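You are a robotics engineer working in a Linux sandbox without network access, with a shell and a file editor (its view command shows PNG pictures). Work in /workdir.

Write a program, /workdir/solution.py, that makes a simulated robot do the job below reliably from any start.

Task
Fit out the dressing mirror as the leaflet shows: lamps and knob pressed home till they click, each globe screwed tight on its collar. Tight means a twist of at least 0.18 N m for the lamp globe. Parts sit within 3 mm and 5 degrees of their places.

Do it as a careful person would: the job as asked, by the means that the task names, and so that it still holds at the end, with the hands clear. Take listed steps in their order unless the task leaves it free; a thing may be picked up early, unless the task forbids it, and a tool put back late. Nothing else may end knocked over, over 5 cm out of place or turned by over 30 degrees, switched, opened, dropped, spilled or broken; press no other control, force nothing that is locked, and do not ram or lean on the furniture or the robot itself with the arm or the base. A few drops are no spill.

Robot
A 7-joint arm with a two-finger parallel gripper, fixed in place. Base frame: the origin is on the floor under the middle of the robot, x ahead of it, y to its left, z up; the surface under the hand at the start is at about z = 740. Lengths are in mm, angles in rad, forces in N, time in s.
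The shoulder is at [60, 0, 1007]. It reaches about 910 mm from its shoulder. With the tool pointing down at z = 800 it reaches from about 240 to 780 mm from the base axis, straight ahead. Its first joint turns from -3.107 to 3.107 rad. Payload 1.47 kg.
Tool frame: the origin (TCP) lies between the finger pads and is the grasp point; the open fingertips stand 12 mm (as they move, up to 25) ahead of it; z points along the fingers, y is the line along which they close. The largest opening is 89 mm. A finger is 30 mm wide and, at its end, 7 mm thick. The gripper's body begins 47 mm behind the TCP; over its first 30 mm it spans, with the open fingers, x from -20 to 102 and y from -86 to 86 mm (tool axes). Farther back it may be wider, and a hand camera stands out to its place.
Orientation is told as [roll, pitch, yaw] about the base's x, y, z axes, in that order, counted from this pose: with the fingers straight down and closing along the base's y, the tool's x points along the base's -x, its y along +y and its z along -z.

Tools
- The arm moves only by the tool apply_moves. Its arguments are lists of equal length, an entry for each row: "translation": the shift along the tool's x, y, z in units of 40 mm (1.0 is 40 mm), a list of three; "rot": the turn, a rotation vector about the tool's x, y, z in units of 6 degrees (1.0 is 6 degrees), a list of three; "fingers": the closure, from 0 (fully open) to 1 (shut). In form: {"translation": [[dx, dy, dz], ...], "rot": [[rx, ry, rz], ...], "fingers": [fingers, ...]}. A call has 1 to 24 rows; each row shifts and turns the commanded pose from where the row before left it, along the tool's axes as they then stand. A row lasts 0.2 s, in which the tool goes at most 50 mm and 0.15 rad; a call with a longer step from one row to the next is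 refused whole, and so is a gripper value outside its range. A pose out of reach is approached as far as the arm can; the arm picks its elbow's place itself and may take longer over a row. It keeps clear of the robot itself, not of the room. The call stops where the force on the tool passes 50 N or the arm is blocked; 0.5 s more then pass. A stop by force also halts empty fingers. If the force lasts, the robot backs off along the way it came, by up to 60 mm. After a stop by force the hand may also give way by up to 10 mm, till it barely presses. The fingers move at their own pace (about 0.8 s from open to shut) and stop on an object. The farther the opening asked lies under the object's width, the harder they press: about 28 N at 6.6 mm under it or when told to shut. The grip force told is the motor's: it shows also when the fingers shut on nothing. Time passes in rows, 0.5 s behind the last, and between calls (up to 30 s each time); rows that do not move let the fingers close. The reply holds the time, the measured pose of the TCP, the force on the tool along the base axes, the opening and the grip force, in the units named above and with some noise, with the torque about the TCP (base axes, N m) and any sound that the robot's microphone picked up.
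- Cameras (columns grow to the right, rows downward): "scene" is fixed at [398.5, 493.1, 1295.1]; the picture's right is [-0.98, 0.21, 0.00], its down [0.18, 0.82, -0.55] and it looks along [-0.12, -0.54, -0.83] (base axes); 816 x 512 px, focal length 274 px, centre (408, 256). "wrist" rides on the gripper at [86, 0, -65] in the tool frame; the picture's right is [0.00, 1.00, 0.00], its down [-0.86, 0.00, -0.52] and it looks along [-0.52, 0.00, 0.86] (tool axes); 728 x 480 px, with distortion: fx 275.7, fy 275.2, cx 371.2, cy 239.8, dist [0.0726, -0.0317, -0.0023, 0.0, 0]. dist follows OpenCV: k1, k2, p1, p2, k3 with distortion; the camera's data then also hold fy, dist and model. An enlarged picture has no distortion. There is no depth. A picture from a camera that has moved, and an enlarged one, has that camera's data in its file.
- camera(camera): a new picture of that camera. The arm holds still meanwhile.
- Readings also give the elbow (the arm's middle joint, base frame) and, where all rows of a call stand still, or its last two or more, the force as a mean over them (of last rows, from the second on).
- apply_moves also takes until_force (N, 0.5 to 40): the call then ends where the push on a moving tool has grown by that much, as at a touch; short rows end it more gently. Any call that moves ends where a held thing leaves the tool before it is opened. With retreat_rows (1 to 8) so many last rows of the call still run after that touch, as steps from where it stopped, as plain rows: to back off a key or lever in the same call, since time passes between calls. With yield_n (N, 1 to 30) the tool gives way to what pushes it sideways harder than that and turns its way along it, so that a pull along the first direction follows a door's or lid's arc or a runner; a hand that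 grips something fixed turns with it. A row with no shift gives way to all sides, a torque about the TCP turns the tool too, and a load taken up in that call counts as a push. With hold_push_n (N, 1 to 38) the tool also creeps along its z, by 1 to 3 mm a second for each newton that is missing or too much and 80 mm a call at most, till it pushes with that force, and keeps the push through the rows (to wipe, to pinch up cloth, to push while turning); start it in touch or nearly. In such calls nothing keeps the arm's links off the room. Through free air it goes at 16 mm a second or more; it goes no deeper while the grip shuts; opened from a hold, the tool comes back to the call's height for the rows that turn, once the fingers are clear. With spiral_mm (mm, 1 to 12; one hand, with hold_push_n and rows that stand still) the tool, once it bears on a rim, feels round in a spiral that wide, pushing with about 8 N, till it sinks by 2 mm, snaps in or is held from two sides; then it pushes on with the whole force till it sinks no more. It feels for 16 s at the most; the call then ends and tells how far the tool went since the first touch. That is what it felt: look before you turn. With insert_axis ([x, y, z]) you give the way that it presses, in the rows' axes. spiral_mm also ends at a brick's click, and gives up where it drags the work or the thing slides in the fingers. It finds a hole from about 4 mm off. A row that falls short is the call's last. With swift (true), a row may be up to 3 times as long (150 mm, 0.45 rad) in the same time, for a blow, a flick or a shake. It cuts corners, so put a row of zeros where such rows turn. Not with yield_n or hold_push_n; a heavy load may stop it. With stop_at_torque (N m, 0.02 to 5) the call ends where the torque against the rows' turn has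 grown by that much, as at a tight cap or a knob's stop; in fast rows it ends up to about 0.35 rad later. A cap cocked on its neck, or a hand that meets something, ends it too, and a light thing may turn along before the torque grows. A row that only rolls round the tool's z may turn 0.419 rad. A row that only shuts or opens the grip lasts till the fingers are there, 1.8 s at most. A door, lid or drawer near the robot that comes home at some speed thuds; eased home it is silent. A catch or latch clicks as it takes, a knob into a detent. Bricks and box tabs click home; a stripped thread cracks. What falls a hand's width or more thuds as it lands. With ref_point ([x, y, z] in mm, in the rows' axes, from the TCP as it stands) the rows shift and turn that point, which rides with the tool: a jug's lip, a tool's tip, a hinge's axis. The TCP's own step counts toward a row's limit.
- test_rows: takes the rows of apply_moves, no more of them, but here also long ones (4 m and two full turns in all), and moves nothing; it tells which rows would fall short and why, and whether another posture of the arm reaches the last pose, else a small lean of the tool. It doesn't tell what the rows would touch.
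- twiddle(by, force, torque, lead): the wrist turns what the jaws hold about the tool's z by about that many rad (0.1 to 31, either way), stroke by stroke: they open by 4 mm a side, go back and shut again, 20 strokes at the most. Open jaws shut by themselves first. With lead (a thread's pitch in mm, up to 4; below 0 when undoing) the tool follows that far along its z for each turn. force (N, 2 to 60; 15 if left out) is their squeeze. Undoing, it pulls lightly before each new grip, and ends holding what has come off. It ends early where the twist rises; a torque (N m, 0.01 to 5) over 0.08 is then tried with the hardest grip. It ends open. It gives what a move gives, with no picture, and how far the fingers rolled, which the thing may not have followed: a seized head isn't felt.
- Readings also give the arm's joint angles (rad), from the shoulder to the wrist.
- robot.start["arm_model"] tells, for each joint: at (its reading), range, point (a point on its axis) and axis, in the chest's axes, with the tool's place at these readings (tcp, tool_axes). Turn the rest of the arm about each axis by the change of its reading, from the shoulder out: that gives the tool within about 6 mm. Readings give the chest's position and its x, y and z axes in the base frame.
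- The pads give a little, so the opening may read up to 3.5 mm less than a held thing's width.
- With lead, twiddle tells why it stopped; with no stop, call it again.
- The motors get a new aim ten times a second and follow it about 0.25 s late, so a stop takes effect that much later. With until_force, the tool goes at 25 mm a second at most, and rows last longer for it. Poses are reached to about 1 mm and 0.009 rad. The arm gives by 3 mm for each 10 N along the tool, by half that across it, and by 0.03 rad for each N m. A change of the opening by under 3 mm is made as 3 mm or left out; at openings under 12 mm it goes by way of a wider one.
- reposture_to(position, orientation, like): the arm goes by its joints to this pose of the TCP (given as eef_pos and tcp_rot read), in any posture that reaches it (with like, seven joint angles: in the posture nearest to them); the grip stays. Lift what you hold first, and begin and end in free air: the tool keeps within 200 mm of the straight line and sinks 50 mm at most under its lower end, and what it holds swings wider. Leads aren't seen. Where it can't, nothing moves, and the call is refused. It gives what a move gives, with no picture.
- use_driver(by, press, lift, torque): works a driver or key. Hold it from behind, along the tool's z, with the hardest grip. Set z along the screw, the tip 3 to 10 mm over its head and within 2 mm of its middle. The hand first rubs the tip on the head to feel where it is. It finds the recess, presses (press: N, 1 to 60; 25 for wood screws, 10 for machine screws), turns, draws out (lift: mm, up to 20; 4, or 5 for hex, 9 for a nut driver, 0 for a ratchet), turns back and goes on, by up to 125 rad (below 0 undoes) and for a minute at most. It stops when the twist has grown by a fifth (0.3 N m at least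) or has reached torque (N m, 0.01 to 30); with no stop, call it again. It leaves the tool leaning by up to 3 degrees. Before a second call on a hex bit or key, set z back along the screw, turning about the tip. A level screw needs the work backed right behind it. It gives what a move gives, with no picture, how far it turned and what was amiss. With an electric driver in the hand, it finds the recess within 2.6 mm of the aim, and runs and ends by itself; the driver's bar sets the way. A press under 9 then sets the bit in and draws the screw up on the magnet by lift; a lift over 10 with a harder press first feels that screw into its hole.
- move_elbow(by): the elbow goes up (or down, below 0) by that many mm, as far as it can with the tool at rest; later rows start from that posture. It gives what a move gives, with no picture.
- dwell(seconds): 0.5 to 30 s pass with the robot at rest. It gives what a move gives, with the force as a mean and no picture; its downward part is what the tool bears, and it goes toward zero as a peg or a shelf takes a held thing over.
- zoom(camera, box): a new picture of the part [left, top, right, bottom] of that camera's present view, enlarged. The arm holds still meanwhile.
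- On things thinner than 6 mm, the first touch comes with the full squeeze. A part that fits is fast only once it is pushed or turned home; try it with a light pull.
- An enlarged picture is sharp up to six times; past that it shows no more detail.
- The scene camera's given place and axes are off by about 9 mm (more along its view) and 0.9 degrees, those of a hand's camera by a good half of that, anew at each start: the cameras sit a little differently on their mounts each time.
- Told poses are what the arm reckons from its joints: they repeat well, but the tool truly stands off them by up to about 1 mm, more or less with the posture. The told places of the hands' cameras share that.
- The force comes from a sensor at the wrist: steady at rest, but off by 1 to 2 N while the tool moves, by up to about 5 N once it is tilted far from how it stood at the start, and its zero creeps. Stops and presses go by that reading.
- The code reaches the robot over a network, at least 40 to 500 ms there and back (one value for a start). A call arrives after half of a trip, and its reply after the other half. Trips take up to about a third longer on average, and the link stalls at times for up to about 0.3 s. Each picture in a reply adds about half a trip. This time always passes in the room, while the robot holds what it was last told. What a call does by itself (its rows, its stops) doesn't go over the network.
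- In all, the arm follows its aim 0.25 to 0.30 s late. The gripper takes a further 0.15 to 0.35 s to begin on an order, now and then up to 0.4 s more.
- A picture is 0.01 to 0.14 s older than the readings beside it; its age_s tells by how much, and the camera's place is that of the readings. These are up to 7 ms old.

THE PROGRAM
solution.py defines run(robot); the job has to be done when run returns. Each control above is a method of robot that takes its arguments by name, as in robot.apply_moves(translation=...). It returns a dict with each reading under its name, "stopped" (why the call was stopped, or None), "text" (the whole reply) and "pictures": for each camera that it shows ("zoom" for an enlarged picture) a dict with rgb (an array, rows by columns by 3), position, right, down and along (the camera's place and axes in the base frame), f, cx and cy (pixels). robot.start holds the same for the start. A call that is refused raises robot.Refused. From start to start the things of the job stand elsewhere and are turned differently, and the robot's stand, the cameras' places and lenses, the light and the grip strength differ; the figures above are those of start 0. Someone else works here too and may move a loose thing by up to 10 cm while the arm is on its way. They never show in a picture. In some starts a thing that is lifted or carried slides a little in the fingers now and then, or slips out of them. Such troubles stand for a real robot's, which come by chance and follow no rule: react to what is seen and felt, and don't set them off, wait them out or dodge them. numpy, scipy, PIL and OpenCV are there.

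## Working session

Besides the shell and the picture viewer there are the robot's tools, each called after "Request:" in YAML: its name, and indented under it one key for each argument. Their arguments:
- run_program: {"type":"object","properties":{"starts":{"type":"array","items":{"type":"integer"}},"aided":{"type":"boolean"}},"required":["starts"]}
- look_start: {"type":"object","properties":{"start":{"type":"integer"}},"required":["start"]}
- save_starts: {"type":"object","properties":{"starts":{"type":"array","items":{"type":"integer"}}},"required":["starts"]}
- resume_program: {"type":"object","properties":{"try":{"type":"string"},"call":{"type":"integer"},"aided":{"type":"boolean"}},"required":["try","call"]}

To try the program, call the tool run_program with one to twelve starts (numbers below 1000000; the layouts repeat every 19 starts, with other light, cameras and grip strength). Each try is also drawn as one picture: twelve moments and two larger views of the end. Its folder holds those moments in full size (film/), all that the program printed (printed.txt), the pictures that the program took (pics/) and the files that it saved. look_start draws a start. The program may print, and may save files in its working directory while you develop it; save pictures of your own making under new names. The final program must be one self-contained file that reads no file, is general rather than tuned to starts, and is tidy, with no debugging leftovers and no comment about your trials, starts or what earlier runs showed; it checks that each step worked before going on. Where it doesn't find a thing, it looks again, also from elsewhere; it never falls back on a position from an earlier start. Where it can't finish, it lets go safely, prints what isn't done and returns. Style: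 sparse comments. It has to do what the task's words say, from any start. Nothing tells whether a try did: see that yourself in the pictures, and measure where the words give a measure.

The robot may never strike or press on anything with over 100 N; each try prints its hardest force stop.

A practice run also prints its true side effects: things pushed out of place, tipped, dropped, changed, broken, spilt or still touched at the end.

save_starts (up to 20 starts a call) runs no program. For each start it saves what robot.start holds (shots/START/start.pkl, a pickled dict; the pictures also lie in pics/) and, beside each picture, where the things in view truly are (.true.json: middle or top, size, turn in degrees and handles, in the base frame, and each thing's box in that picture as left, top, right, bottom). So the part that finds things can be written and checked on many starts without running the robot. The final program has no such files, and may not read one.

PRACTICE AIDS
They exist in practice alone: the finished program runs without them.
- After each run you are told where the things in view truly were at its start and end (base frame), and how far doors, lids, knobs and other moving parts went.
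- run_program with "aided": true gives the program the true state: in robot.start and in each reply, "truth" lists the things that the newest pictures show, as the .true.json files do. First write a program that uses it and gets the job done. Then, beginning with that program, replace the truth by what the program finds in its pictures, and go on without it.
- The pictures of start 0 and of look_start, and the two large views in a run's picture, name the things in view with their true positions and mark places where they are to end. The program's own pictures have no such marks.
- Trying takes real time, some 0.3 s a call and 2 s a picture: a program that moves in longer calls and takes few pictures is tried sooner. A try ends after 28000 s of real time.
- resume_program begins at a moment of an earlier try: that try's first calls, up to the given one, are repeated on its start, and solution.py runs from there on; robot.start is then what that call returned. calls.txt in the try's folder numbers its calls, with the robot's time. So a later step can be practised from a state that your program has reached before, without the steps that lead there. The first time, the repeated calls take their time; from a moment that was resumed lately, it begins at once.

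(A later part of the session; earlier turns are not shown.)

```bash
cd /workdir; cat src/c_view.py src/d_frame.py src/e_shape.py
```

```text
# ---------------------------------------------------------------- pictures

CAMERA = np.array([86.0, 0.0, -65.0])
CAMERA_AXES = np.array([[0, 1, 0], [-0.8567, 0, -0.5157], [-0.5157, 0, 0.8567]]).T
PICTURE, FOCAL = np.array([728.0, 480.0]), 276.0
SIGHT = 13 * DEG


def viewpoint(target, distance, side, lean):
    """Tool pose that shows `target` above the fingers, along a ray that leans toward `side`."""
    R = hand(side, lean + SIGHT)
    return target + distance * leaning(-lean, side) - R @ CAMERA, R


def sample(image, u):
    flat_u = u.reshape(-1, 2).astype(np.float32)
    count = len(flat_u)
    rows = np.vstack([flat_u, np.zeros((-count % 1024 or 1024, 2), np.float32)]).reshape(-1, 1024, 2)
    values = cv2.remap(image, rows, None, cv2.INTER_LINEAR, borderMode=cv2.BORDER_REPLICATE)
    return values.reshape(-1, *image.shape[2:])[:count].reshape(u.shape[:-1] + image.shape[2:])


def blur(image, sigma):
    return cv2.GaussianBlur(image, (0, 0), sigma)


class View:
    """A pinhole picture; `mount` corrects the camera's told place, its axes and the arm's told height."""

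    def __init__(self, picture, mount=np.zeros(7)):
        self.rgb, self.mount = picture["rgb"], mount
        self.size = np.array(self.rgb.shape[1::-1])
        self.place = np.array(picture["position"], float)
        self.axes = turn(rotvec(np.array([picture["right"], picture["down"], picture["along"]], float).T))
        self.f, self.centre = picture["f"], np.array([picture["cx"], picture["cy"]]) - 0.5
        self.log = blur(np.log(self.rgb.astype(np.float32) + 25), 0.7)
        self.blind = np.zeros(self.rgb.shape[:2], np.uint8)
        self.fields = {}

    @property
    def eye(self):
        return self.place + self.axes @ self.mount[:3] - self.mount[6] * UP

    def local(self, points):
        return (points - self.eye) @ (self.axes @ turn(self.mount[3:6] / 200))

    def pixels(self, points):
        X = self.local(points)
        return X[..., :2] / np.maximum(X[..., 2:], 1) * self.f + self.centre

    def scale(self, p):
        return self.f / max(self.local(p)[2], 1)

    def inside(self, u, margin=3):
        return ((u > margin) & (u < self.size - 1 - margin)).all(-1) & (sample(self.blind, u) == 0)

    def field(self, shrink=1):
        """Sharp edges as doubled-angle unit vectors, whatever their contrast."""
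        if shrink not in self.fields:
            image = cv2.resize(self.log, None, fx=1 / shrink, fy=1 / shrink, interpolation=cv2.INTER_AREA)
            gx, gy = cv2.Scharr(image, -1, 1, 0, scale=1 / 32), cv2.Scharr(image, -1, 0, 1, scale=1 / 32)
            xx, yy, xy = (blur((a * b).mean(2), 0.5) for a, b in ((gx, gx), (gy, gy), (gx, gy)))
            sharp = np.maximum((gx * (gx - blur(gx, 2)) + gy * (gy - blur(gy, 2))).mean(2), 0)
            floor = 6 * np.median(sharp) + 0.003 ** 2 + 0.25 * cv2.dilate(sharp, np.ones((5, 5)))
            share = 1.25 * sharp / (sharp + floor) / (xx + yy + 1e-9)
            self.fields[shrink] = np.dstack([xx - yy, 2 * xy]) * share[..., None]
        return self.fields[shrink]

    def ground(self, u, z):
        """Where the rays through pixels meet the height z."""
        u = (np.asarray(u, float) - self.centre) / self.f
        rays = np.concatenate([u, np.ones_like(u[..., :1])], -1) @ (self.axes @ turn(self.mount[3:6] / 200)).T
        return self.eye + rays * (z - self.eye[2]) / np.minimum(rays[..., 2:], -0.05)


class Sheet:
    """A square-celled map of a level plane."""

    def __init__(self, low, high, cell):
        self.low, self.cell = np.array(low[:2], float), cell
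        self.shape = tuple(np.ceil((np.array(high[:2]) - self.low) / cell).astype(int)[::-1])

    def cells(self, points):
        return (points[..., :2] - self.low) / self.cell

    def index(self, points):
        cells = np.clip(self.cells(points) + 0.5, 0, np.array(self.shape[::-1]) - 1).astype(int)
        return cells[..., 1], cells[..., 0]

    def point(self, cell, z):
        return np.r_[self.low + np.array(cell) * self.cell, z]

    def points(self, z):
        rows, columns = np.indices(self.shape)
        return np.dstack([self.low[0] + columns * self.cell, self.low[1] + rows * self.cell, np.full(self.shape, z)])

    def unfold(self, view, z):
        """The picture laid onto the plane at height z, and where it covers it."""
        u = view.pixels(self.points(z))
        return sample(view.log, u), view.inside(u)


# ---------------------------------------------------------------- the frame

SEATS = np.array([[-80, -115], [-80, 115], [80, -115], [80, 115], [0, -115], [0, 115], [-94.5, 0]])
SHAFT, SHAFT_TOP = 6, 780.0
SEATED = {"collar": 772.0, "warm": 792.5, "daylight": 792.5, "globe": 801.5, "knob": 778.0}


@dataclass
class Slab:
    """A level rectangle, given by the middle of its top; the frame's own x points away from the knob."""
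    centre: np.ndarray
    yaw: float
    half: tuple = (120, 150)

    def point(self, xy, z):
        return at_height(self.centre + turn(self.yaw * UP)[:, :2] @ xy, z)

    def covers(self, points, margin=0.0):
        own = (points - self.centre) @ turn(self.yaw * UP)[:, :2]
        return (np.abs(own) < np.add(self.half, margin)).all(-1)


def spot_frame(view, yaws=np.arange(0, 360, 3) * DEG):
    """Rough pose of the pink border round the glass, and how clearly it shows."""
    sheet = Sheet((-100, -900), (1100, 900), 5)
    image, seen = sheet.unfold(view, DECK)
    pink = image @ [1, -1.8, 0.8]
    if seen.sum() < 3000:
        return None, 0
    pink = np.where(seen, np.clip((pink - np.median(pink[seen]) - 0.1) * 15, -1, 1), 0).astype(np.float32)
    offsets = Sheet((-220, -220), (221, 221), 5).points(0)
    best = None, 0
    for yaw in yaws:
        x, y, _ = np.moveaxis(offsets @ turn(yaw * UP), -1, 0)
        border = (np.abs(x) < 120) & (np.abs(y) < 150) & ~((np.abs(x - 20) < 87) & (np.abs(y) < 77))
        rest = (np.abs(x) < 140) & (np.abs(y) < 170) & ~border
        match = cv2.filter2D(pink, -1, (border / border.sum() - rest / rest.sum()) / 2, borderType=cv2.BORDER_CONSTANT)
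        _, top, _, cell = cv2.minMaxLoc(match)
        if top > best[1]:
            best = Slab(sheet.point(cell, DECK), wrap(yaw)), top
    return best


def sight_sockets(views, frame, marks, reach):
    """For every socket that shows near its expected place: the view, its place on the frame and its pixel."""
    sightings = []
    for view in views:
        for xy, (shape, z) in zip(SEATS[:SHAFT], marks):
            p = frame.point(xy, z)
            for _, p in scan(view, shape, p, UP, reach) if shows(view, p, 20) else []:
                p, _ = fit([view], shape, p, UP, height=1e3, reaches=(1.5, 0.8, 0.5))
                if support([view], shape, p, UP) > 0.3:
                    sightings.append((view, xy, z, view.pixels(p)))
    return sightings


def adjust(frame, sightings, mount=None):
    """Fits the frame, and the camera's mount if one is given, to sightings; also gives their misses in mm."""
    def posed(x):
        if mount is not None:
            mount[:] = x[3:]
        return Slab(at_height(x, DECK), x[2] / 100)

    def misses(x):
        slab = posed(x)
        return np.array([(view.pixels(slab.point(xy, z)) - u) / view.scale(slab.point(xy, z))
                         for view, xy, z, u in sightings])

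    x = np.r_[frame.centre[:2], 100 * frame.yaw, [] if mount is None else mount]
    for scale in (3, 0.5):
        x = least_squares(lambda x: np.r_[misses(x).ravel(), 0.05 * x[3:]], x, loss="cauchy", f_scale=scale).x
    return posed(x), norm(misses(x))


# ---------------------------------------------------------------- turned shapes


def circle(r, h, count):
    t = np.arange(count) * math.tau / count
    return np.stack([r * np.cos(t), r * np.sin(t), np.full(count, h)], 1), np.stack([-np.sin(t), np.cos(t), 0 * t], 1)


class Shape:
    """A turned part: a closed (radius, height) profile, and perhaps a clear ball about the origin."""

    def __init__(self, profile, ball=0.0, unseen=()):
        self.profile, self.ball, self.unseen = np.array(profile, float), ball, unseen
        self.size = max(ball, norm(self.profile).max())
        solid = np.zeros((700, 300), np.uint8)
        if len(profile) > 2:
            cv2.fillPoly(solid, [np.round((self.profile + [0, 35]) * 10).astype(np.int32)], 1)
        self.solid = cv2.erode(solid, np.ones((3, 3), np.uint8)) > 0
        arc = [ball * flat(a)[:2] for a in np.linspace(-1.57, 1.57, 12)] if ball else []
        self.points = np.vstack([np.zeros((1, 3))] + [
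            circle(r, h, 1 + round(8 * r))[0] for line in (self.profile, arc) for a, b in zip(line, line[1:])
            for r, h in np.linspace(a, b, 2 + int(1.3 * norm(b - a)))])

    def skin(self, p, axis, every=1):
        return p + self.points[::every] @ basis(axis).T

    def below(self, axis):
        """How far it reaches down from its origin."""
        return max(self.ball, (self.profile @ [norm(axis[:2]), -axis[2]]).max())

    def outline(self, p, axis, eye, pace=2.0):
        """Points and tangents of the edges that show from `eye`."""
        B = basis(axis)
        eye = (eye - p) @ B
        aside, pieces = norm(eye[:2]), []
        for i, ((r, h), (r2, h2)) in enumerate(zip(self.profile, np.roll(self.profile, -1, 0))):
            if r > 0 and i not in self.unseen:
                pieces.append(circle(r, h, max(12, round(math.tau * r / pace))))
            if r == r2 > 0 and h2 - h > 2.5 and aside > 1.2 * r:
                heights = np.linspace(h + 0.8, h2 - 0.8, max(2, round((h2 - h) / pace)))[:, None]
                for way in (-1, 1):
                    foot = r * flat(heading(eye) + way * math.acos(r / aside))
                    pieces.append((foot + heights * UP, 0 * heights + UP))
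        if self.ball:
            share = self.ball / norm(eye)
            ring = circle(self.ball * math.sqrt(1 - share ** 2), self.ball * share, round(math.tau * self.ball / pace))
            pieces.append([x @ basis(unit(eye)).T for x in ring])
        P, T = (np.vstack(x) for x in zip(*pieces))
        ray = P[:, None] + unit(eye - P)[:, None] * np.r_[0.5, 1, 1.5, 2:42:1.5][:, None]
        rows = np.clip(ray[..., 2] * 10 + 350.5, 0, 699).astype(int)
        columns = np.clip(norm(ray[..., :2]) * 10 + 0.5, 0, 299).astype(int)
        shows = ~self.solid[rows, columns].any(1)
        return p + P[shows] @ B.T, T[shows] @ B.T


CAPSULE = Shape([(0, -18.5), (5, -18.5), (6, -17.5), (6, -6.5), (8, -6.5), (8, 1.5), (8, 15.5), (5, 18.5), (0, 18.5)])
SHAPES = {
    "collar": Shape([(13.5, -4), (20, -4), (20, 3.6), (13.5, 4), (12.5, 3), (12.5, -3)], unseen=(0,)),
    "warm": CAPSULE,
    "daylight": CAPSULE,
    "globe": Shape([(13.2, -25.5), (15.5, -25.5), (15.5, -16.5), (12.4, -16.5), (12.4, -24.7)], ball=23.5),
    "knob": Shape([(0, 3), (3.3, 3), (3.3, -9), (13, -9), (13, 7.5), (11.5, 9), (0, 9)], unseen=(1,)),
    "cup": Shape([(6.5, -14), (12, -14), (12, 0), (6.5, 0)], unseen=(0,)),
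}
BALL = Shape([(0, 0)], ball=23.5)
RING = Shape([(0, -4), (20, -4), (20, 3.6), (0, 3.6)])
SOCKET = Shape([(6.35, -10), (12, -10), (12, -1.2), (10.8, 0), (7.35, 0), (6.35, -1)], unseen=(0, 1))
LIT_SOCKET = Shape([(0, -10), (12, -10), (12, -1.2), (10.8, 0), (8, 0), (8, 8), (8, 22), (5, 25), (0, 25)], unseen=(1,))
SPINDLE = Shape([(0, -12), (3, -12), (3, -1), (2, 0), (0, 0)], unseen=(1,))


def trace(view, shape, p, axis, pace=2.0):
    """A shape's edges: their points in space, their pixels and their normals in the picture."""
    P, T = shape.outline(p, axis, view.eye, pace)
    u = view.pixels(P)
    return P, u, unit(view.pixels(P + 0.1 * T) - u)[:, ::-1] * [1, -1]


def evenly(n):
    """Doubled-angle normals, weighted so that every edge direction counts alike."""
    doubled = np.stack([n[:, 0] ** 2 - n[:, 1] ** 2, 2 * n[:, 0] * n[:, 1]], 1)
    weight = 1 / (np.exp(3 * (doubled @ doubled.T - 1)).sum(1) + 1)
    return doubled * weight[:, None] / max(weight.sum(), 1e-9)


def shows(view, p, size=15):
    return view.inside(view.pixels(p), 0.6 * size * view.scale(p))


def support(views, shape, p, axis):
    """How well the pictures bear the shape's edges out, from about 0 to 1."""
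    total, count = 0.0, 5
    for view in views:
        _, u, n = trace(view, shape, p, axis)
        shrink = max(1, round(view.scale(p) / 2.2))
        ok = view.inside(u)
        u = (u[ok] + 0.5) / shrink - 0.5 + grid([-0.6, 0, 0.6], [-0.6, 0, 0.6])[:, None]
        total += ok.sum() * (sample(view.field(shrink), u) * evenly(n[ok])).sum((1, 2)).max()
        count += 0.5 * (ok.sum() + len(ok))
    return total / count


def scan(view, shape, p, axis, reach, least=None):
    """Slides the shape over the picture near p: the best (score, place), or all peaks over `least`."""
    _, u, n = trace(view, shape, p, axis, 1.6)
    shrink = max(1, round(view.scale(p) / 1.3))
    u = (u + 0.5) / shrink - 0.5
    span = math.ceil(reach * view.scale(p) / shrink)
    corner = np.floor(u.min(0)).astype(int) - 2
    size = np.ceil(u.max(0)).astype(int) - corner + 3
    if size.max() > 250:
        return []
    stamp = np.zeros((size[1], size[0], 2), np.float32)
    np.add.at(stamp, tuple(np.round(u - corner).astype(int).T[::-1]), evenly(n))
    shift = np.float32([[1, 0, span - corner[0]], [0, 1, span - corner[1]]])
    window = cv2.warpAffine(view.field(shrink), shift, tuple(map(int, size + 2 * span)), flags=cv2.INTER_NEAREST)
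    score = blur(cv2.matchTemplate(window, stamp, cv2.TM_CCORR), 0.7)
    peaks = (score == cv2.dilate(score, np.ones((13, 13)))) & (score >= (score.max() if least is None else least))
    return [(score[i, j], view.ground(view.pixels(p) + (np.array([j, i]) - span) * shrink, p[2]))
            for i, j in np.argwhere(peaks)[:12]]


def edges(view, u, n, reach):
    """The distance along each normal to the likeliest edge, and its weight."""
    steps = np.arange(-math.ceil(2 * reach) - 2, math.ceil(2 * reach) + 3) / 2
    line = u[:, None] + steps[:, None] * n[:, None]
    strip = sum(sample(view.log, line + k * n[:, None, ::-1] * [1, -1]) for k in (-1, 0, 1)) / 3
    slope, steps = norm(strip[:, 2:] - strip[:, :-2]), steps[2:-2]
    before, here, after = slope[:, :-2], slope[:, 1:-1], slope[:, 2:]
    merit = np.sqrt(here) * (here >= before) * (here > after) * np.exp(-(steps / reach) ** 2)
    best = np.arange(len(u)), merit.argmax(1)
    offset = steps[best[1]] + (before - after)[best] / np.minimum(4 * (before - 2 * here + after)[best], -1e-6)
    weight = np.minimum(here[best] / 0.06, 1) * (merit[best] > 0.1) * view.inside(u)
    return np.where(weight > 0, offset, 0), weight


def fit(views, shape, p, axis, free_tilt=False, height=0.02, reaches=(2.5, 2, 1.2, 0.8, 0.5, 0.4)):
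    """Pulls a shape onto the edges in the pictures; `height` is the stiffness that keeps its z."""
    z = p[2]
    for reach in reaches:
        H = np.diag([1e-3, 1e-3, height, *[1.0 if free_tilt else 1e9] * 3])
        g = np.r_[0, 0, height * (z - p[2]), 0, 0, 0]
        for view in views:
            P, u, n = trace(view, shape, p, axis, 1.2)
            scale = view.scale(p)
            offset, weight = edges(view, u, n, max(reach * scale, 1.2))
            shift = np.stack([((view.pixels(P + d) - u) * n).sum(1) for d in np.eye(3) / 10], 1) * 10 / scale
            J = np.hstack([shift, np.cross(P - p, shift)])
            weight = weight * min(scale / 4, 1) ** 2 / (1 + (offset / max(0.5 * reach * scale, 0.7)) ** 2)
            H += J.T @ (J * weight[:, None])
            g += J.T @ (weight * offset / scale)
        step = np.linalg.solve(H, g)
        step /= max(1, norm(step[:3]) / 3, norm(step[3:]) / 0.2)
        p, axis = p + step[:3], turn(step[3:]) @ axis
    return p, axis
```

```bash
cd /workdir; cat src/f_detect.py src/g_world.py
```

```text
# ---------------------------------------------------------------- loose parts

LAMPS = ("warm", "daylight")
CORNERS = np.array([[-1, -1], [1, -1], [1, 1], [-1, 1]])
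USUAL_SUPPORT = {"collar": 0.62, "warm": 0.36, "daylight": 0.36, "globe": 0.46, "knob": 0.62, "cup": 0.68}
CREDIBLE = 0.68


def fan(*rings):
    return [leaning(angle * DEG, i * math.tau / count) for angle, count in rings for i in range(count)]


LAMP_AXES = fan((0, 1), (90, 24), (65, 12), (115, 12))
AXES = {
    "collar": fan((0, 1), (20, 8)),
    "warm": LAMP_AXES,
    "daylight": LAMP_AXES,
    "globe": fan((0, 1), (20, 6), (78, 24), (105, 20), (135, 16), (159, 10), (180, 1)),
    "knob": fan((0, 1), (22, 6), (90, 16), (180, 1)),
    "cup": [UP],
}


@dataclass(eq=False)
class Part:
    kind: str
    p: np.ndarray
    axis: np.ndarray
    score: float = 1.0
    failed: tuple = ()

    @property
    def shape(self):
        return SHAPES[self.kind]

    @property
    def bottom(self):
        return self.p[2] - self.shape.below(self.axis)

    def spine(self):
        """Points along its middle, and its thickness round them."""
        if self.kind in LAMPS:
            return self.p + np.linspace(-12, 12, 5)[:, None] * self.axis, 8
        return self.p[None], {"collar": 20, "globe": 24, "knob": 13, "cup": 12}[self.kind]

    def overlaps(self, other):
        (a, ra), (b, rb) = self.spine(), other.spine()
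        if "cup" in (self.kind, other.kind) and any(x.kind in LAMPS and tilt(x.axis) < 0.5 for x in (self, other)):
            return False
        return norm(a[:, None] - b).min() < max(ra, rb) + 0.25 * min(ra, rb)


def warmth(log):
    return log[..., 0] - log[..., 2]


def tint(view, p, axis):
    """How much warmer a lamp's head looks than its white band."""
    side = unit(np.cross(axis, view.eye - p))
    front = np.cross(side, axis)
    ring = np.array([front * math.cos(a) + side * math.sin(a) for a in np.linspace(-0.9, 0.9, 7)]) * 8
    head, band = (np.median(warmth(sample(view.log, view.pixels(p + ring + np.array(heights)[:, None, None] * axis))))
                  for heights in ((5, 9, 13, 17), (-4, -2.5, -1)))
    return head - band


def likeness(views, kind, p, axis):
    """About 1 for a part that is really there."""
    score = support(views, SHAPES[kind], p, axis) / USUAL_SUPPORT[kind]
    if kind == "globe":
        score *= np.clip(support(views, BALL, p, axis) / 0.33, 0.3, 1.1)
    if kind in LAMPS:
        share = max(tint(view, p, axis) / (0.7 if kind == "warm" else -0.25) for view in views)
        score *= np.clip(share, 0.3 + 0.5 * (tilt(axis) < 0.3), 1)
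    return score


def best_views(world, views, p, size):
    views = [view for view in views if shows(view, p, size) and not world.hides(p, view.eye)]
    return sorted(views, key=lambda view: norm(view.eye - p) / view.f)[:4]


def settle(world, views, kind, p, reach, axes=None, head=0):
    """The best fitting part of that kind whose middle, or the point `head` up its axis, is near p."""
    shape, free = SHAPES[kind], kind != "cup"
    views = best_views(world, views, p, shape.size)
    if not views:
        return None
    guesses = [(score, q, axis) for axis in axes or AXES[kind]
               for score, q in scan(views[0], shape, p - head * axis, axis, reach)]
    fits = []
    for _, q, axis in guesses[:1] + sorted(guesses[1:], key=lambda guess: -guess[0])[:4 if kind in LAMPS else 2]:
        q, axis = fit(views[:1], shape, q, axis, free, 1, (2.5, 1.5, 1))
        levels = world.levels(q, shape.size)
        q = max((views[0].ground(views[0].pixels(q), level + shape.below(axis)) for level in levels),
                key=lambda q: support(views, shape, q, axis))
        q, axis = fit(views, shape, q, axis, free, 1, (2, 1.5, 1, 0.7, 0.5, 0.4))
        part = Part(kind, q, axis, likeness(views, kind, q, axis))
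        part.score -= 0.06 * max(min(abs(part.bottom - level) for level in levels) - 3, 0)
        fits.append(part)
    return max(fits, key=lambda part: part.score, default=None)


def hints(world, view, allowed):
    """Places in one picture that are worth a closer fit: (strength, kind, place)."""
    found = []
    for u in grid(np.arange(60, view.size[0], 121), np.arange(60, view.size[1], 120)):
        spots = [p for p in view.ground(u + 50 * CORNERS, BOARD) if allowed(p)]
        if spots:
            level = max(np.median(world.ground(np.array(spots))), BOARD - 2)
            for kind, shape, rise in (("collar", SHAPES["collar"], 4), ("globe", SHAPES["globe"], 25.5),
                                      ("globe", BALL, 20), ("knob", SHAPES["knob"], 9), ("cup", SHAPES["cup"], 16)):
                p = view.ground(u, level + rise)
                found += [(score / USUAL_SUPPORT[kind], kind, q)
                          for score, q in scan(view, shape, p, UP, 64 / view.scale(p), 0.2)]
    shade = warmth(view.log - world.white)
    for kind, mask in (("warm", shade > 1.05), ("daylight", shade < -0.25)):
        depth = cv2.distanceTransform((mask & (view.blind == 0)).astype(np.uint8), cv2.DIST_L2, 5)
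        for row, column in np.argwhere((depth == cv2.dilate(depth, np.ones((15, 15)))) & (depth > 2.5)):
            p = view.ground([column, row], world.ground(view.ground([column, row], 756)) + 9)
            if 2.5 < depth[row, column] / view.scale(p) < 11:
                found.append((0.5 + view.log[row, column].max() / 50, kind, p))
    return found


def find_parts(world, views, allowed, known=()):
    """The known parts, and others that the pictures show where `allowed` holds, likeliest first."""
    tried, parts = [(part.kind, part.p) for part in world.fitted_parts()], list(known)
    for _, kind, p in sorted((h for view in views for h in hints(world, view, allowed)), key=lambda h: -h[0]):
        if not allowed(p) or any(k == kind and norm(q - p) < 6 for k, q in tried):
            continue
        if any(x.score > 0.9 and norm(x.spine()[0] - p).min() < 0.8 * x.spine()[1]
               and x.shape.size >= SHAPES[kind].size - 4 for x in parts):
            continue
        tried.append((kind, p))
        part = settle(world, views, kind, p, 9, head=10 * (kind in LAMPS))
        if part and part.score > CREDIBLE and not world.mimics(part):
            parts.append(part)
    kept = []
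    for part in sorted(parts, key=lambda x: -x.score - 0.1 * (x in known) + 0.25 * (x.kind == "knob")):
        if not any(part.overlaps(other) for other in kept):
            kept.append(part)
    return kept


# ---------------------------------------------------------------- the table

MAP = Sheet((-400, -900), (1000, 900), 2)


def disc(r):
    y, x = np.mgrid[-int(r):int(r) + 1, -int(r):int(r) + 1]
    return (np.hypot(x, y) <= r + 0.01).astype(np.uint8)


def opened(mask, r):
    return cv2.morphologyEx(mask.astype(np.uint8), cv2.MORPH_OPEN, disc(r)) > 0


def patches(mask, least):
    """Outer contours of at least so many cells, largest first."""
    contours = cv2.findContours(mask.astype(np.uint8), cv2.RETR_EXTERNAL, cv2.CHAIN_APPROX_NONE)[0]
    return [c[:, 0] for c in sorted(contours, key=cv2.contourArea, reverse=True) if cv2.contourArea(c) > least]


def hull(shape, points):
    corners = cv2.convexHull(np.round(points).astype(np.int32))
    return cv2.fillConvexPoly(np.zeros(shape, np.uint8), corners, 1) > 0


def rectangle(points, z):
    """The slab that most of a contour follows."""
    def gaps(x):
        return (np.abs((points - x[:2]) @ turn(x[4] * UP)[:2, :2]) - x[2:4]).max(1)

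    fits = []
    for angle in np.arange(0, 90, 15) * DEG:
        low, high = np.percentile(points @ turn(angle * UP)[:2, :2], [8, 92], axis=0)
        guess = np.r_[turn(angle * UP)[:2, :2] @ (low + high) / 2, (high - low) / 2, angle]
        fits.append(least_squares(gaps, guess, loss="cauchy", f_scale=2, x_scale=[1, 1, 1, 1, 0.005]))
    x = min(fits, key=lambda result: result.cost).x
    return Slab(at_height(x, z), x[4], tuple(x[2:4] + 1))


class World:
    def __init__(self):
        self.frame = None
        self.boards, self.parts = [], []
        self.fitted = [[] for _ in SEATS]
        self.white = np.zeros(3)
        self.top = np.zeros(MAP.shape, bool)
        self.tall = np.full(MAP.shape, RIM + 45, np.float32)

    def seat(self, number, z):
        return self.frame.point(SEATS[number], z)

    def mark(self, number):
        """What shows at a seat: a shape and the height of its origin."""
        kinds = self.fitted[number]
        if "globe" in kinds:
            return SHAPES["globe"], SEATED["globe"]
        return (SPINDLE, SHAFT_TOP) if number == SHAFT else (LIT_SOCKET if len(kinds) > 1 else SOCKET, RIM)

    def fitted_parts(self):
        return [Part(kind, self.seat(i, SEATED[kind]), UP) for i, kinds in enumerate(self.fitted) for kind in kinds]

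    def mimics(self, part):
        """Whether a find is more likely a socket, or something already fitted, than a loose part."""
        if part.kind == "cup" and self.ground(part.p) != BOARD:
            return True
        sockets = [Part("cup", self.seat(i, DECK + 9), UP) for i in range(SHAFT)] if part.kind == "knob" else []
        layer = {"warm": 1, "daylight": 1, "globe": 2}
        return any(part.overlaps(other) for other in sockets + self.fitted_parts()
                   if layer.get(other.kind, 0) >= layer.get(part.kind, 0))

    def ground(self, points, margin=0.0):
        z = np.full(points.shape[:-1], TABLE)
        for slab in self.boards + [self.frame] * (self.frame is not None):
            z = np.where(slab.covers(points, margin), slab.centre[2], z)
        return z

    def levels(self, p, size):
        """The heights that a thing near p may rest on."""
        levels = set(self.ground(p + circle(size, 0, 12)[0]))
        if min(norm(self.seat(i, p[2]) - p) for i in range(len(SEATS))) < size + 12:
            levels |= {DECK + 6, DECK + 12, RIM}
        return levels

    def hides(self, p, eye):
        """Whether the frame stands between a point beside it and the eye."""
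        edge = p + (eye - p) * max(DECK - p[2], 0) / (eye[2] - p[2])
        return self.frame.covers(edge, 2) and not self.frame.covers(p)

    def may_hold(self, p):
        cells = MAP.cells(p + circle(22, 0, 8)[0])
        return sample(self.top.view(np.uint8), cells).any() and not (sample(self.tall, cells) > 0).all()

    def chart(self, views):
        """Maps the bare table, the boards on it and whatever else stands there."""
        rims = [sample(view.log, view.pixels(p + circle(9, 0, 20)[0]))
                for view in views for p in (self.seat(i, RIM) for i in range(SHAFT)) if shows(view, p)]
        if rims and not any(self.fitted):
            rims = np.vstack(rims)
            self.white = np.median(rims - rims[:, 1:2], axis=0)
        bare, lit, wood, seen = (np.zeros(MAP.shape, np.float32) for _ in range(4))
        for view in views:
            image, covered = MAP.unfold(view, TABLE)
            image = blur(image, 1) - self.white
            grey_green = covered & (np.abs(warmth(image) + 0.11) < 0.12) & (image @ [-1, 2, -1] > 0.025)
            bare += grey_green
            lit += grey_green & (image[..., 1] > np.percentile(view.log[..., 1], 85) - 0.45)
            image, covered = MAP.unfold(view, BOARD)
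            wood += covered & (warmth(image - self.white) > 0.3)
            seen += covered
        places = MAP.points(0)
        frame = self.frame.covers(places, 6)
        bare, lit = (opened(x & ~frame, 3) for x in (bare > 0, lit > 0.3 * seen))
        whole = patches(cv2.dilate((lit | frame).astype(np.uint8), disc(6)), 0)[0]
        self.top = cv2.erode(hull(MAP.shape, whole).astype(np.uint8), disc(6)) > 0
        wood = opened((wood > 0.4 * seen) & self.top & ~frame, 2)
        self.boards = [rectangle(MAP.low + rim * MAP.cell, BOARD) for rim in patches(wood, 3000)
                       if wood[hull(MAP.shape, rim)].mean() > 0.5 and radius(MAP.point(rim.mean(0), 0)) < 800]
        known = bare | frame | (self.ground(places) > TABLE)
        outward = places - at_height(SHOULDER, 0)
        distance = norm(outward)
        behind = (distance > 680) & (unit(outward) @ flat(bearing(self.frame.centre)) > 0.8)
        sector = (np.arctan2(outward[..., 1], outward[..., 0]) / DEG + 180).astype(int) % 360
        self.tall[:] = 0
        for rim in patches(opened((self.top | behind) & (seen > 0) & ~known, 8), 2200):
            patch = hull(MAP.shape, np.vstack([rim, rim + 100 * unit(outward[rim[:, 1], rim[:, 0], :2])])) & ~known
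            front = np.full(360, np.inf)
            np.minimum.at(front, sector[patch], distance[patch])
            depth = distance[patch] - minimum_filter1d(front, 7)[sector[patch]]
            self.tall[patch] = TABLE + np.minimum(25 + 2.2 * depth, 260)
        self.top &= seen > 0

    def relief(self, sheet, skip=None):
        """The height of everything known, cell by cell."""
        places = sheet.points(0)
        heights = np.maximum(sample(self.tall, MAP.cells(places)), self.ground(places, 0.3)).astype(np.float32)
        things = [(part.shape, part.p, part.axis) for part in self.parts + self.fitted_parts() if part is not skip]
        if self.frame:
            things += [(SOCKET, self.seat(i, RIM), UP) for i in range(SHAFT)] + [(SPINDLE, self.seat(SHAFT, SHAFT_TOP), UP)]
        for shape, p, axis in things:
            if (sheet.cells(p) > -30).all() and (sheet.cells(p) < np.array(sheet.shape[::-1]) + 30).all():
                points = shape.skin(p, axis, 1 if sheet.cell < 2 else 5)
                np.maximum.at(heights, sheet.index(points), points[:, 2])
        return heights
```

```bash
cd /workdir; cat src/h_plan.py; cat build.py; ls; ls runs
```

```text
# ---------------------------------------------------------------- planning

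PITCHES = np.array([0, -12, 12, -25, 25, 38, -35, 50, 60]) * DEG
SEATING_PITCH = {"collar": (-26, 40), "warm": (-26, 67), "daylight": (-26, 67), "globe": (-15, 27), "knob": (-26, 40)}
LAYING_PITCH = (-36, 63)
HOVER = 45.0
REGRASP = 12.0


def box(low, high, pace):
    """Points on the faces of a box."""
    points = grid(*(np.linspace(a, b, 1 + math.ceil((b - a) / pace)) for a, b in zip(low, high)))
    return points[((points == low) | (points == high)).any(1)]


FINGER = box((-15, 0, 0), (15, 7, 15), 5)
FINGER = np.vstack([FINGER[(FINGER[:, 2] < 15) | (np.abs(FINGER[:, 0]) == 15)], grid([-15, 0, 15], [0, 7], np.arange(20, 66, 7))])
BODY = np.vstack([box((-38, -86, -100), (38, 86, -47), 18), box((38, -48, -95), (102, 48, -54), 18),
                  box((-70, -50, -175), (60, 50, -110), 25)] + [circle(r, z, 36)[0] for r, z in ((110, -205), (131, -247))])


def fingers(opening):
    x, y, back = FINGER.T
    y = opening / 2 + y * (1 + back / 14)
    return np.vstack([np.stack([x, way * y, tip(opening) - back], 1) for way in (-1, 1)])


class Relief:
    """Heights of the surroundings, widened by a margin."""

    def __init__(self, sheet, heights, margin):
        self.sheet, self.heights = sheet, cv2.dilate(heights, disc(margin / sheet.cell))

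    def depth(self, points):
        """How far the deepest of the points lies under the surface."""
        return (self.heights[self.sheet.index(points)] - points[..., 2]).max(-1)


def skyline(world, margin, skip=None):
    sheet = Sheet((-400, -900), (1100, 1000), 4)
    return Relief(sheet, world.relief(sheet, skip), margin)


def close_ups(world, p, margins, skip=None):
    sheet = Sheet(p - 110, p + 110, 0.75)
    heights = world.relief(sheet, skip)
    return [Relief(sheet, heights, margin) for margin in margins]


def strain(p, R, rises=(0, HOVER)):
    """How awkward it is for the arm to come down to a pose; infinite out of reach."""
    return 0.3 * max(min(postures(p + rise * UP, R)[1], default=np.inf) for rise in rises)


def lifted(p, R, excess):
    """The nearest place over p, within reach if that can be, where the hand is well clear of everything."""
    places = [p - inward * flat(bearing(p)) for inward in (0, 20, 40, 70, 100)]
    places = [q + max(excess(q, R) + 25, 0) * UP for q in places]
    return next((q for q in places if len(postures(q, R)[0])), places[0])


def upright_pitch(axis):
    """The pitch of the hand that stands an axis, given in tool axes, upright."""
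    return math.atan2(axis[0], -axis[2])


def aligned(axis, goal):
    across = np.cross(axis, goal)
    return turn(unit(across) * math.atan2(norm(across), axis @ goal))


def regrasps(kind, axis, slack=0):
    """How often a part that is held with this axis has to be laid down and taken anew."""
    pitch = upright_pitch(axis) / DEG
    low, high = SEATING_PITCH[kind]
    if abs(axis[1]) < 0.2 and low - slack <= pitch <= high + slack:
        return 0
    gap = abs(wrap((pitch - np.mean(LAYING_PITCH)) * DEG)) / DEG - np.ptp(LAYING_PITCH) / 2
    return 1 if kind in LAMPS or (gap <= 0 and abs(axis[1]) < 0.2) else 2 + max(gap - 78, 0) / 30


def bare_pin(held, width):
    """How much of a held lamp's lower end stands clear of the fingers, for many places of its middle."""
    edge = np.linspace(-15, 15, 21)
    x, back = np.r_[edge, 0 * edge - 15, 0 * edge + 15], np.r_[0 * edge, edge + 15, edge + 15]
    offsets = np.stack([x, 0 * x + width / 2, tip(width) - back], 1) - held.p[..., None, :]
    along = offsets @ held.axis
    return np.where(norm(offsets) ** 2 - along ** 2 < 14 ** 2, along, 99).min(-1) + held.shape.below(UP)


def flanks(part, R):
    """Where each of the two fingers would touch a part, in tool axes from its middle."""
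    points = part.shape.skin(0, part.axis) @ R
    slack = 1.0 if part.kind == "globe" else 0.2
    sides = [points[y > y.max() - slack] for y in (-points[:, 1], points[:, 1])]
    return np.array([side[np.linspace(0, len(side) - 1, 14).astype(int)] for side in sides])


@dataclass
class Grasp:
    cost: float
    p: np.ndarray
    R: np.ndarray
    width: float
    opening: float

    def above(self, rise):
        way = UP - self.R[2, 1] * self.R[:, 1]
        return self.p + rise * way / way[2]


def attitudes(part):
    """Hand axes in which the fingers can close on a part, each with its cost."""
    slant, facing = tilt(part.axis), heading(part.axis)
    square, all_round = [facing, facing + math.pi], list(np.arange(36) * 10 * DEG)
    if part.kind == "globe":
        sides = square + [side for side in all_round if abs(part.axis @ flat(side + math.pi / 2)) < 0.3]
        found = [(hand(side, pitch), 0) for side in sides for pitch in PITCHES]
    elif slant < 30 * DEG or slant > 150 * DEG:
        base = aligned(UP, part.axis * np.sign(part.axis[2]))
        found = [(base @ hand(side, pitch), 0) for side in square + all_round for pitch in PITCHES]
    else:
        found = [(hand(side, pitch), 0) for side in square for pitch in [math.pi / 2 - slant - 25 * DEG, *PITCHES]]
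        for skew in np.array([0, -15, 15, -28, 28, -40, 40]) * DEG if part.kind in LAMPS else []:
            base = aligned(flat(facing), part.axis)
            found += [(base @ hand(side + math.pi / 2 + skew, pitch), 2 + 8 * skew ** 2) for side in square for pitch in PITCHES]
    for R, cost in found:
        cost += REGRASP * regrasps(part.kind, part.axis @ R) + 2 * R[2, 0] ** 2 + 25 * R[2, 1] ** 2
        cost += 40 * (part.axis @ R[:, 1]) ** 2 * (part.kind == "globe")
        yield R, cost + 4 * sum(norm(rotvec(R.T @ failed)) < 0.3 for failed in part.failed)


def plan_grasp(world, part, like=None):
    """The best way to take a part, or None."""
    around = skyline(world, 12, part)
    rooms = list(zip((5.0, 3.5, 2.2, 1.5), close_ups(world, part.p, (5, 2.5, 1.1, 0), part), (0, 1, 3, 7)))
    options = [(cost + (0 if like is None else 3 * min(norm(rotvec(like.T @ R)), 1)), R) for R, cost in attitudes(part)]
    best = Grasp(np.inf, part.p, DOWN, 0, 0)
    for base, R in sorted(options, key=lambda option: option[0]):
        if base >= best.cost:
            break
        axis, contact = part.axis @ R, flanks(part, R)
        low, high = contact[..., 1].min(), contact[..., 1].max()
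        width = high - low
        middle = part.p + R @ [0, (low + high) / 2, 6 - tip(width)]
        base += strain(middle, R)
        if base >= best.cost:
            continue
        way = unit(UP - R[2, 1] * R[:, 1])
        row = middle + np.arange(-26, 26.1, 1.5)[:, None] * np.cross(R[:, 1], way)
        floor = np.maximum(around.depth(row[:, None] + BODY @ R.T) + 6, -14)
        for gap, room, penalty in rooms:
            if base + penalty >= best.cost:
                break
            swept = np.vstack([fingers(width + 2 * gap), fingers(width)]) @ R.T
            rise = np.maximum(room.depth(row[:, None] + swept) + 1.5, floor)
            places = row[:, None] + (rise[:, None] + [0, 1, 2, 4, 6, 8, 10, 13])[..., None] * way / way[2]
            held = Part(part.kind, (part.p - places) @ R, axis)
            touch = held.p[..., None, None, :] + contact
            inside = np.minimum(15 - np.abs(touch[..., 0]), tip(width) - touch[..., 2])
            share = np.clip(inside / 2, 0, 1).mean(-1).min(-1)
            cost = base + penalty + 5 * (1 - share) + 20 * np.maximum(0.5 - share, 0) + np.where(share < 0.25, np.inf, 0)
            cost += (held.p[..., 0] / (20 if part.kind in LAMPS else 6)) ** 2 + 0.02 * inside.mean((-1, -2))
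            if part.kind in LAMPS and not regrasps(part.kind, axis):
                pin = bare_pin(held, width)
                cost += np.where(pin < (14 if tilt(part.axis) < 0.5 else 6.5), REGRASP + 1, 0.5 * np.maximum(9 - pin, 0))
            i = np.unravel_index(cost.argmin(), cost.shape)
            if cost[i] < best.cost and strain(places[i], R) < np.inf:
                best = Grasp(cost[i], places[i], R, width, width + 2 * gap)
    return best if best.cost < np.inf else None


def shortfall(around, room, p, R, width):
    """How far the hand has to stay above a pose, and be able to open there."""
    swept = np.vstack([fingers(width), fingers(width + 10)])
    return max(0, room.depth(p + swept @ R.T) + 1, around.depth(p + BODY @ R.T) + 6)


def plan_seating(world, held, width, goal, like=None):
    """The hand's pose that brings a held part upright to `goal`, or as near above it as there is room; or None."""
    around, (room,) = skyline(world, 12), close_ups(world, goal, (1,))
    sides = np.arange(24) * 15 * DEG if like is None else [heading(like[:, 0])]
    poses = []
    for side in sides:
        R = hand(side, upright_pitch(held.axis))
        R = aligned(R @ held.axis, UP) @ R
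        p = goal - R @ held.p
        rise = shortfall(around, room, p, R, width)
        crowding = max(0, around.depth(p + BODY @ R.T) + 25) / 10
        drawn_back = min(strain(p - 45 * flat(side), R, (70,)), 4)
        poses.append((strain(p, R, (0, 80)) + drawn_back + rise + crowding, p + rise * UP, R))
    cost, p, R = min(poses, key=lambda pose: pose[0])
    return (p, R) if cost < np.inf else None


def unrest(kind, axis):
    """The cost of laying a part down with this axis."""
    slant = tilt(axis) / DEG
    if kind in LAMPS:
        return 4 * abs(slant - 90)
    if kind == "globe":
        return min(2 * slant, REGRASP + max(slant - 78, 0) / 8 + 2 * max(78 - slant, 0))
    return min(2 * slant, REGRASP + 3 * abs(slant - 90), 2 * REGRASP + 3 * (180 - slant))


def free_spots(world, near):
    """Level, roomy places within easy reach, best first."""
    heights = world.relief(MAP)
    rough = (cv2.dilate(heights, disc(2)) - cv2.erode(heights, disc(2)) > 1) | (heights > BOARD + 1) | ~world.top
    room = cv2.distanceTransform((~rough).astype(np.uint8), cv2.DIST_L2, 5) * MAP.cell
    rim = cv2.distanceTransform(world.top.astype(np.uint8), cv2.DIST_L2, 5) * MAP.cell
    places = MAP.points(0)
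    merit = (np.minimum(room, 75) + 0.5 * np.minimum(rim, 130) - ((radius(places) - 520) / 22) ** 2
             - 0.03 * norm(places - at_height(near, 0)) - 1000 * (room < 28))
    spots = []
    while len(spots) < 3 and merit.max() > -500:
        cell = np.unravel_index(merit.argmax(), merit.shape)
        spots.append(at_height(places[cell], heights[cell]))
        merit[norm(places - places[cell]) < 70] = -1000
    return spots


def plan_laying(world, held, width, near, like=None):
    """The hand's pose that lays a held part on a free spot, well placed for the next grasp; or None."""
    axis = unit(held.axis * [1, 0, 1]) if abs(held.axis[1]) < 0.3 else held.axis
    pitch = min(np.arange(*LAYING_PITCH, 0.5) * DEG, key=lambda pitch: unrest(held.kind, hand(0, pitch) @ axis) + pitch ** 2)
    around, poses = skyline(world, 12), []
    for rank, spot in enumerate(free_spots(world, near if like is None else like[0])):
        room, = close_ups(world, spot, (4,))
        for side in np.arange(12) * 30 * DEG if like is None else [heading(like[1][:, 0])]:
            R = hand(side, pitch)
            if tilt(R @ held.axis) < 20 * DEG and held.kind not in LAMPS:
                R = aligned(R @ held.axis, UP) @ R
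            part = Part(held.kind, spot + (held.shape.below(R @ held.axis) + 0.3) * UP, R @ held.axis)
            p = part.p - R @ held.p
            rise = shortfall(around, room, p, R, width)
            detour = 0.7 * rank if like is None else norm(p - like[0]) / 10
            poses.append((strain(p, R) + rise + detour, p + rise * UP, R, part))
    poses = sorted((pose for pose in poses if pose[0] < np.inf), key=lambda pose: pose[0])[:16]

    def total(pose):
        grasp = plan_grasp(world, pose[3])
        return pose[0] + (grasp.cost if grasp else 100)

    if poses and like is None and tilt(poses[0][3].axis) > 20 * DEG:
        poses.sort(key=total)
    return poses[0][1:3] if poses else None


import sys, base64, glob, re
opt = dict(a.split('=', 1) for a in sys.argv[1:])
s = ''.join(open(f).read() for f in sorted(glob.glob('/workdir/src/*.py')))
if opt.get('final'):
    s = ''.join(l[4:].replace('  #DEDENT', '') if '#DEDENT' in l else l for l in s.splitlines(True) if '#DEBUG' not in l)
else:
    s += open('/workdir/dev/debug.py').read()
    s += 'SAVE_VIEWS = %s\nONLY = %s\nSTATE = %r\n' % (opt.get('views', 'True'), opt.get('only', 'None'), opt.get('state') and base64.b64encode(open(opt['state'], 'rb').read()).decode())
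compile(s, 'solution.py', 'exec'); open('/workdir/solution.py', 'w').write(s)
__pycache__
build.py
crops.py
dev
ed.py
lg.sh
my
old
pics
runs
sheet.py
shots
sm.sh
solution.py
src
start0
t0.py
t1.py
t2.py
t3.py
t4.py
t5.py
t6.py
t7.py
t8.py
002_start1
003_start0
004_start0
005_start0
006_start0
007_start0
008_start0
009_start0
010_start0
011_start0
012_start0
013_start0
014_start0
015_start0
016_start0
017_start0
018_start0
018_start2
018_start5
018_start9
019_start12
019_start13
019_start16
019_start4
019_start5
019_start9
020_start0
020_start12
020_start5
021_start0
022_start0
023_start0
024_start0
025_start0
025_start2
026_start0
026_start5
027_start0
028_start5
029_start1
029_start3
029_start4
029_start6
030_start6
```

```bash
cd /workdir; cat dev/debug.py; cat sm.sh lg.sh; cat runs/029_start1/printed.txt | grep -n -E "press|inspect|seat |TROUBLE|frame" | head -80 | cut -c1-220
```

```text
import pickle, time, os
np.set_printoptions(precision=1, suppress=True, linewidth=250)
DBG = dict(n=0, crops=[], job=None, t0=time.time(), truth=[], views={})
def fmt(x):
    if isinstance(x, (float, np.floating)): return '%.2f' % x
    if isinstance(x, list): return '[' + ' '.join(fmt(y) for y in x) + ']'
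    if isinstance(x, Part): return '%s%s t%.0f' % (x.kind, x.p, tilt(x.axis) / DEG)
    return str(x)
def note(*a):
    print('%4.0f #%d' % (DBG['job'].arm.last['clock'] if DBG['job'] else 0, DBG['n']), *[fmt(x) for x in a], file=open('log.txt', 'a'), flush=True)
def debug_view(job, view, reply):
    DBG['n'] += 1; DBG['job'] = job; DBG['truth'] = reply.get('truth') or []
    view.number = DBG['n']
    if SAVE_VIEWS:
        pic = reply['pictures']['zoom']; os.makedirs('v', exist_ok=True)
        pickle.dump(dict(pic, tp=job.arm.p, tR=job.arm.R, width=job.arm.width, mount=job.arm.mount.copy(), truth=DBG['truth'], held=job.held and (job.held.kind, job.held.p, job.held.axis)), open('v/%03d.pkl' % DBG['n'], 'wb'))
def truth_gap(kind, p):
    T = [t for t in DBG['truth'] if kind in t['name'] and norm(p - t['centre']) < 15]
    return [(np.round(p - t['centre'], 1), t['tilt']) for t in T[:1]]
def debug_fit(job, view, x, tag):
    if x is None: return note(tag, 'no fit')
    if isinstance(x, Part):
        if tag == 'hover': note(tag, x, x.score, likeness([view], x.kind, x.p, x.axis), *truth_gap(x.kind, x.p))
        x = x.shape, x.p, x.axis
    sh, p, ax = x; k = 200 / (3.2 * max(sh.size, 16) * view.scale(p))
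    im = cv2.resize(view.rgb, None, fx=k, fy=k, interpolation=cv2.INTER_AREA if k < 1 else cv2.INTER_CUBIC)
    for a, b in (view.pixels(sh.outline(p, ax, view.eye, 1.0)[0]) + .5) * k - .5:
        if 0 <= a < im.shape[1] - 1 and 0 <= b < im.shape[0] - 1: im[int(round(b)), int(round(a))] = (0, 255, 0)
    u = (view.pixels(p) + .5) * k
    im = cv2.getRectSubPix(im, (200, 200), (float(np.round(u[0])) - .5, float(np.round(u[1])) - .5))
    cv2.putText(im, '%d %s' % (DBG['n'], tag), (2, 12), 0, 0.45, (255, 0, 0), 1)
    os.makedirs('c', exist_ok=True); cv2.imwrite('c/%03d_%s.png' % (DBG['n'], tag), im[:, :, ::-1])
def debug_stock(job, views, known):
    new = [x for x in job.world.parts if x not in known]; lost = [x for x in known if x not in job.world.parts]
    if new or lost: note('stock +', *['%s(%d,%d,%d t%d %.2f)' % (x.kind, *x.p, tilt(x.axis) / DEG, x.score) for x in new if x.kind != 'cup' or known], '-', *lost)
def debug_trouble(job):
    note('  at', job.arm.p, job.arm.width, job.arm.last['stopped'], job.arm.last['text'][-160:].replace('\n', ' | ') if job.arm.last['stopped'] else '')
def debug_skip(job, kind, number):
    if kind in job.world.fitted[number]: return True
    note('=====', kind, number, 'real %.0f' % (time.time() - DBG['t0']))
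    w = job.world
    state = dict(clock=job.arm.last['clock'], mount=job.arm.mount, fitted=w.fitted, white=w.white, top=np.packbits(w.top), tall=w.tall.astype(np.uint16), closure=job.arm.closure,
                 slabs=[(s.centre, s.yaw, s.half) for s in [w.frame] + w.boards], parts=[(x.kind, x.p, x.axis, x.score) for x in w.parts])
    import zlib; os.makedirs('s', exist_ok=True); open('s/%s%d.z' % (kind, number), 'wb').write(zlib.compress(pickle.dumps(state)))
    if ONLY is not None and (kind, number) not in ONLY: return True
def load_state(w, state):
    w.fitted, w.white, w.tall = state['fitted'], state['white'], state['tall'].astype(np.float32)
    w.top = np.unpackbits(state['top'])[:w.top.size].reshape(w.top.shape) > 0
    w.frame, *w.boards = [Slab(*s) for s in state['slabs']]; w.parts = [Part(*x) for x in state['parts']]
def debug_resume(job):
    DBG['job'] = job
    if not STATE: return False
    import zlib, base64; state = pickle.loads(zlib.decompress(base64.b64decode(STATE)))
    load_state(job.world, state); job.arm.mount[:] = state['mount']; job.arm.closure = state['closure']
    job.arm.read(job.arm.last); job.arm.aim = job.arm.p, job.arm.R
    return True
def debug_end(job):
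    note('end', 'real %.0f' % (time.time() - DBG['t0']))
#!/bin/bash
# compact summary of a run's log
python3 - "$@" <<'P'
import sys,re
for r in sys.argv[1:]:
    print('#####',r); out=''
    for l in open(f'/workdir/runs/{r}/log.txt'):
        w=l.split()
        if len(w)<3 or not w[1].startswith('#'): continue
        k=w[2]; rest=' '.join(w[3:])
        if k=='=====': out+=f'\n{w[0]}s {w[1]} {w[3]}{w[4]}:'
        elif k=='grasp': out+=' g(t%.0f c%.0f p%.0f)'%tuple(float(x) for x in re.search(r'\] (\S+) cost (\S+) pitch (\S+)',l).groups())
        elif k=='TROUBLE': out+=f' !!{w[1]} {rest[:60]}!!'
        elif k=='REFUSED': out+=' REF'
        elif k=='lay': out+=' lay'+('*' if w[3]=='True' else '')
        elif k=='touch': out+=' touch'+rest
        elif k=='gone': out+=' gone-'+w[3]
        elif k=='frame' and out: out+=' frame'
        elif k=='insert': m=re.search(r'room (\S+) depth (\S+)',l); out+=' ins%.0f/%.0f'%(float(m[2]),float(m[1]))+('*' if 'True' in l else '')
        elif k=='spiral': out+=' SP%.0f'%float(w[4])
        elif k=='press' and w[3]!='touch': out+=' P'+w[3]
        elif k=='inspect': out+=' i%.2f@%d'%(float(w[4]),float(w[5]))
        elif k=='seat': out+=' s'+w[-1][1:]
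        elif k=='twiddle': out+=' tw'+re.search(r"rolled': ([^,]*)",l)[1][:5]
        elif k=='end': out+='\n'+l.strip()
        elif k.isupper(): out+=' '+k
    print(out)
P
#!/bin/bash
# lg.sh run from-pattern [n]
awk -v p="$2" 'index($0,p){f=1} f' runs/$1/log.txt | sed 's/the force on the tool changed by as much as was asked; the commanded pose now lies on the row.s line, as far along as the tool got/F/; s/the commanded pose is now the measured one//; s/array//' | cut -c1-${4:-190} | head -${3:-80}
```

```bash
cd /workdir; for r in 029_start4 029_start6 029_start3 026_start0; do echo == $r; grep -n -E "press|TROUBLE" runs/$r/printed.txt | head -30 | cut -c1-260; done
```

```text
== 029_start4
== 029_start6
== 029_start3
== 026_start0
```

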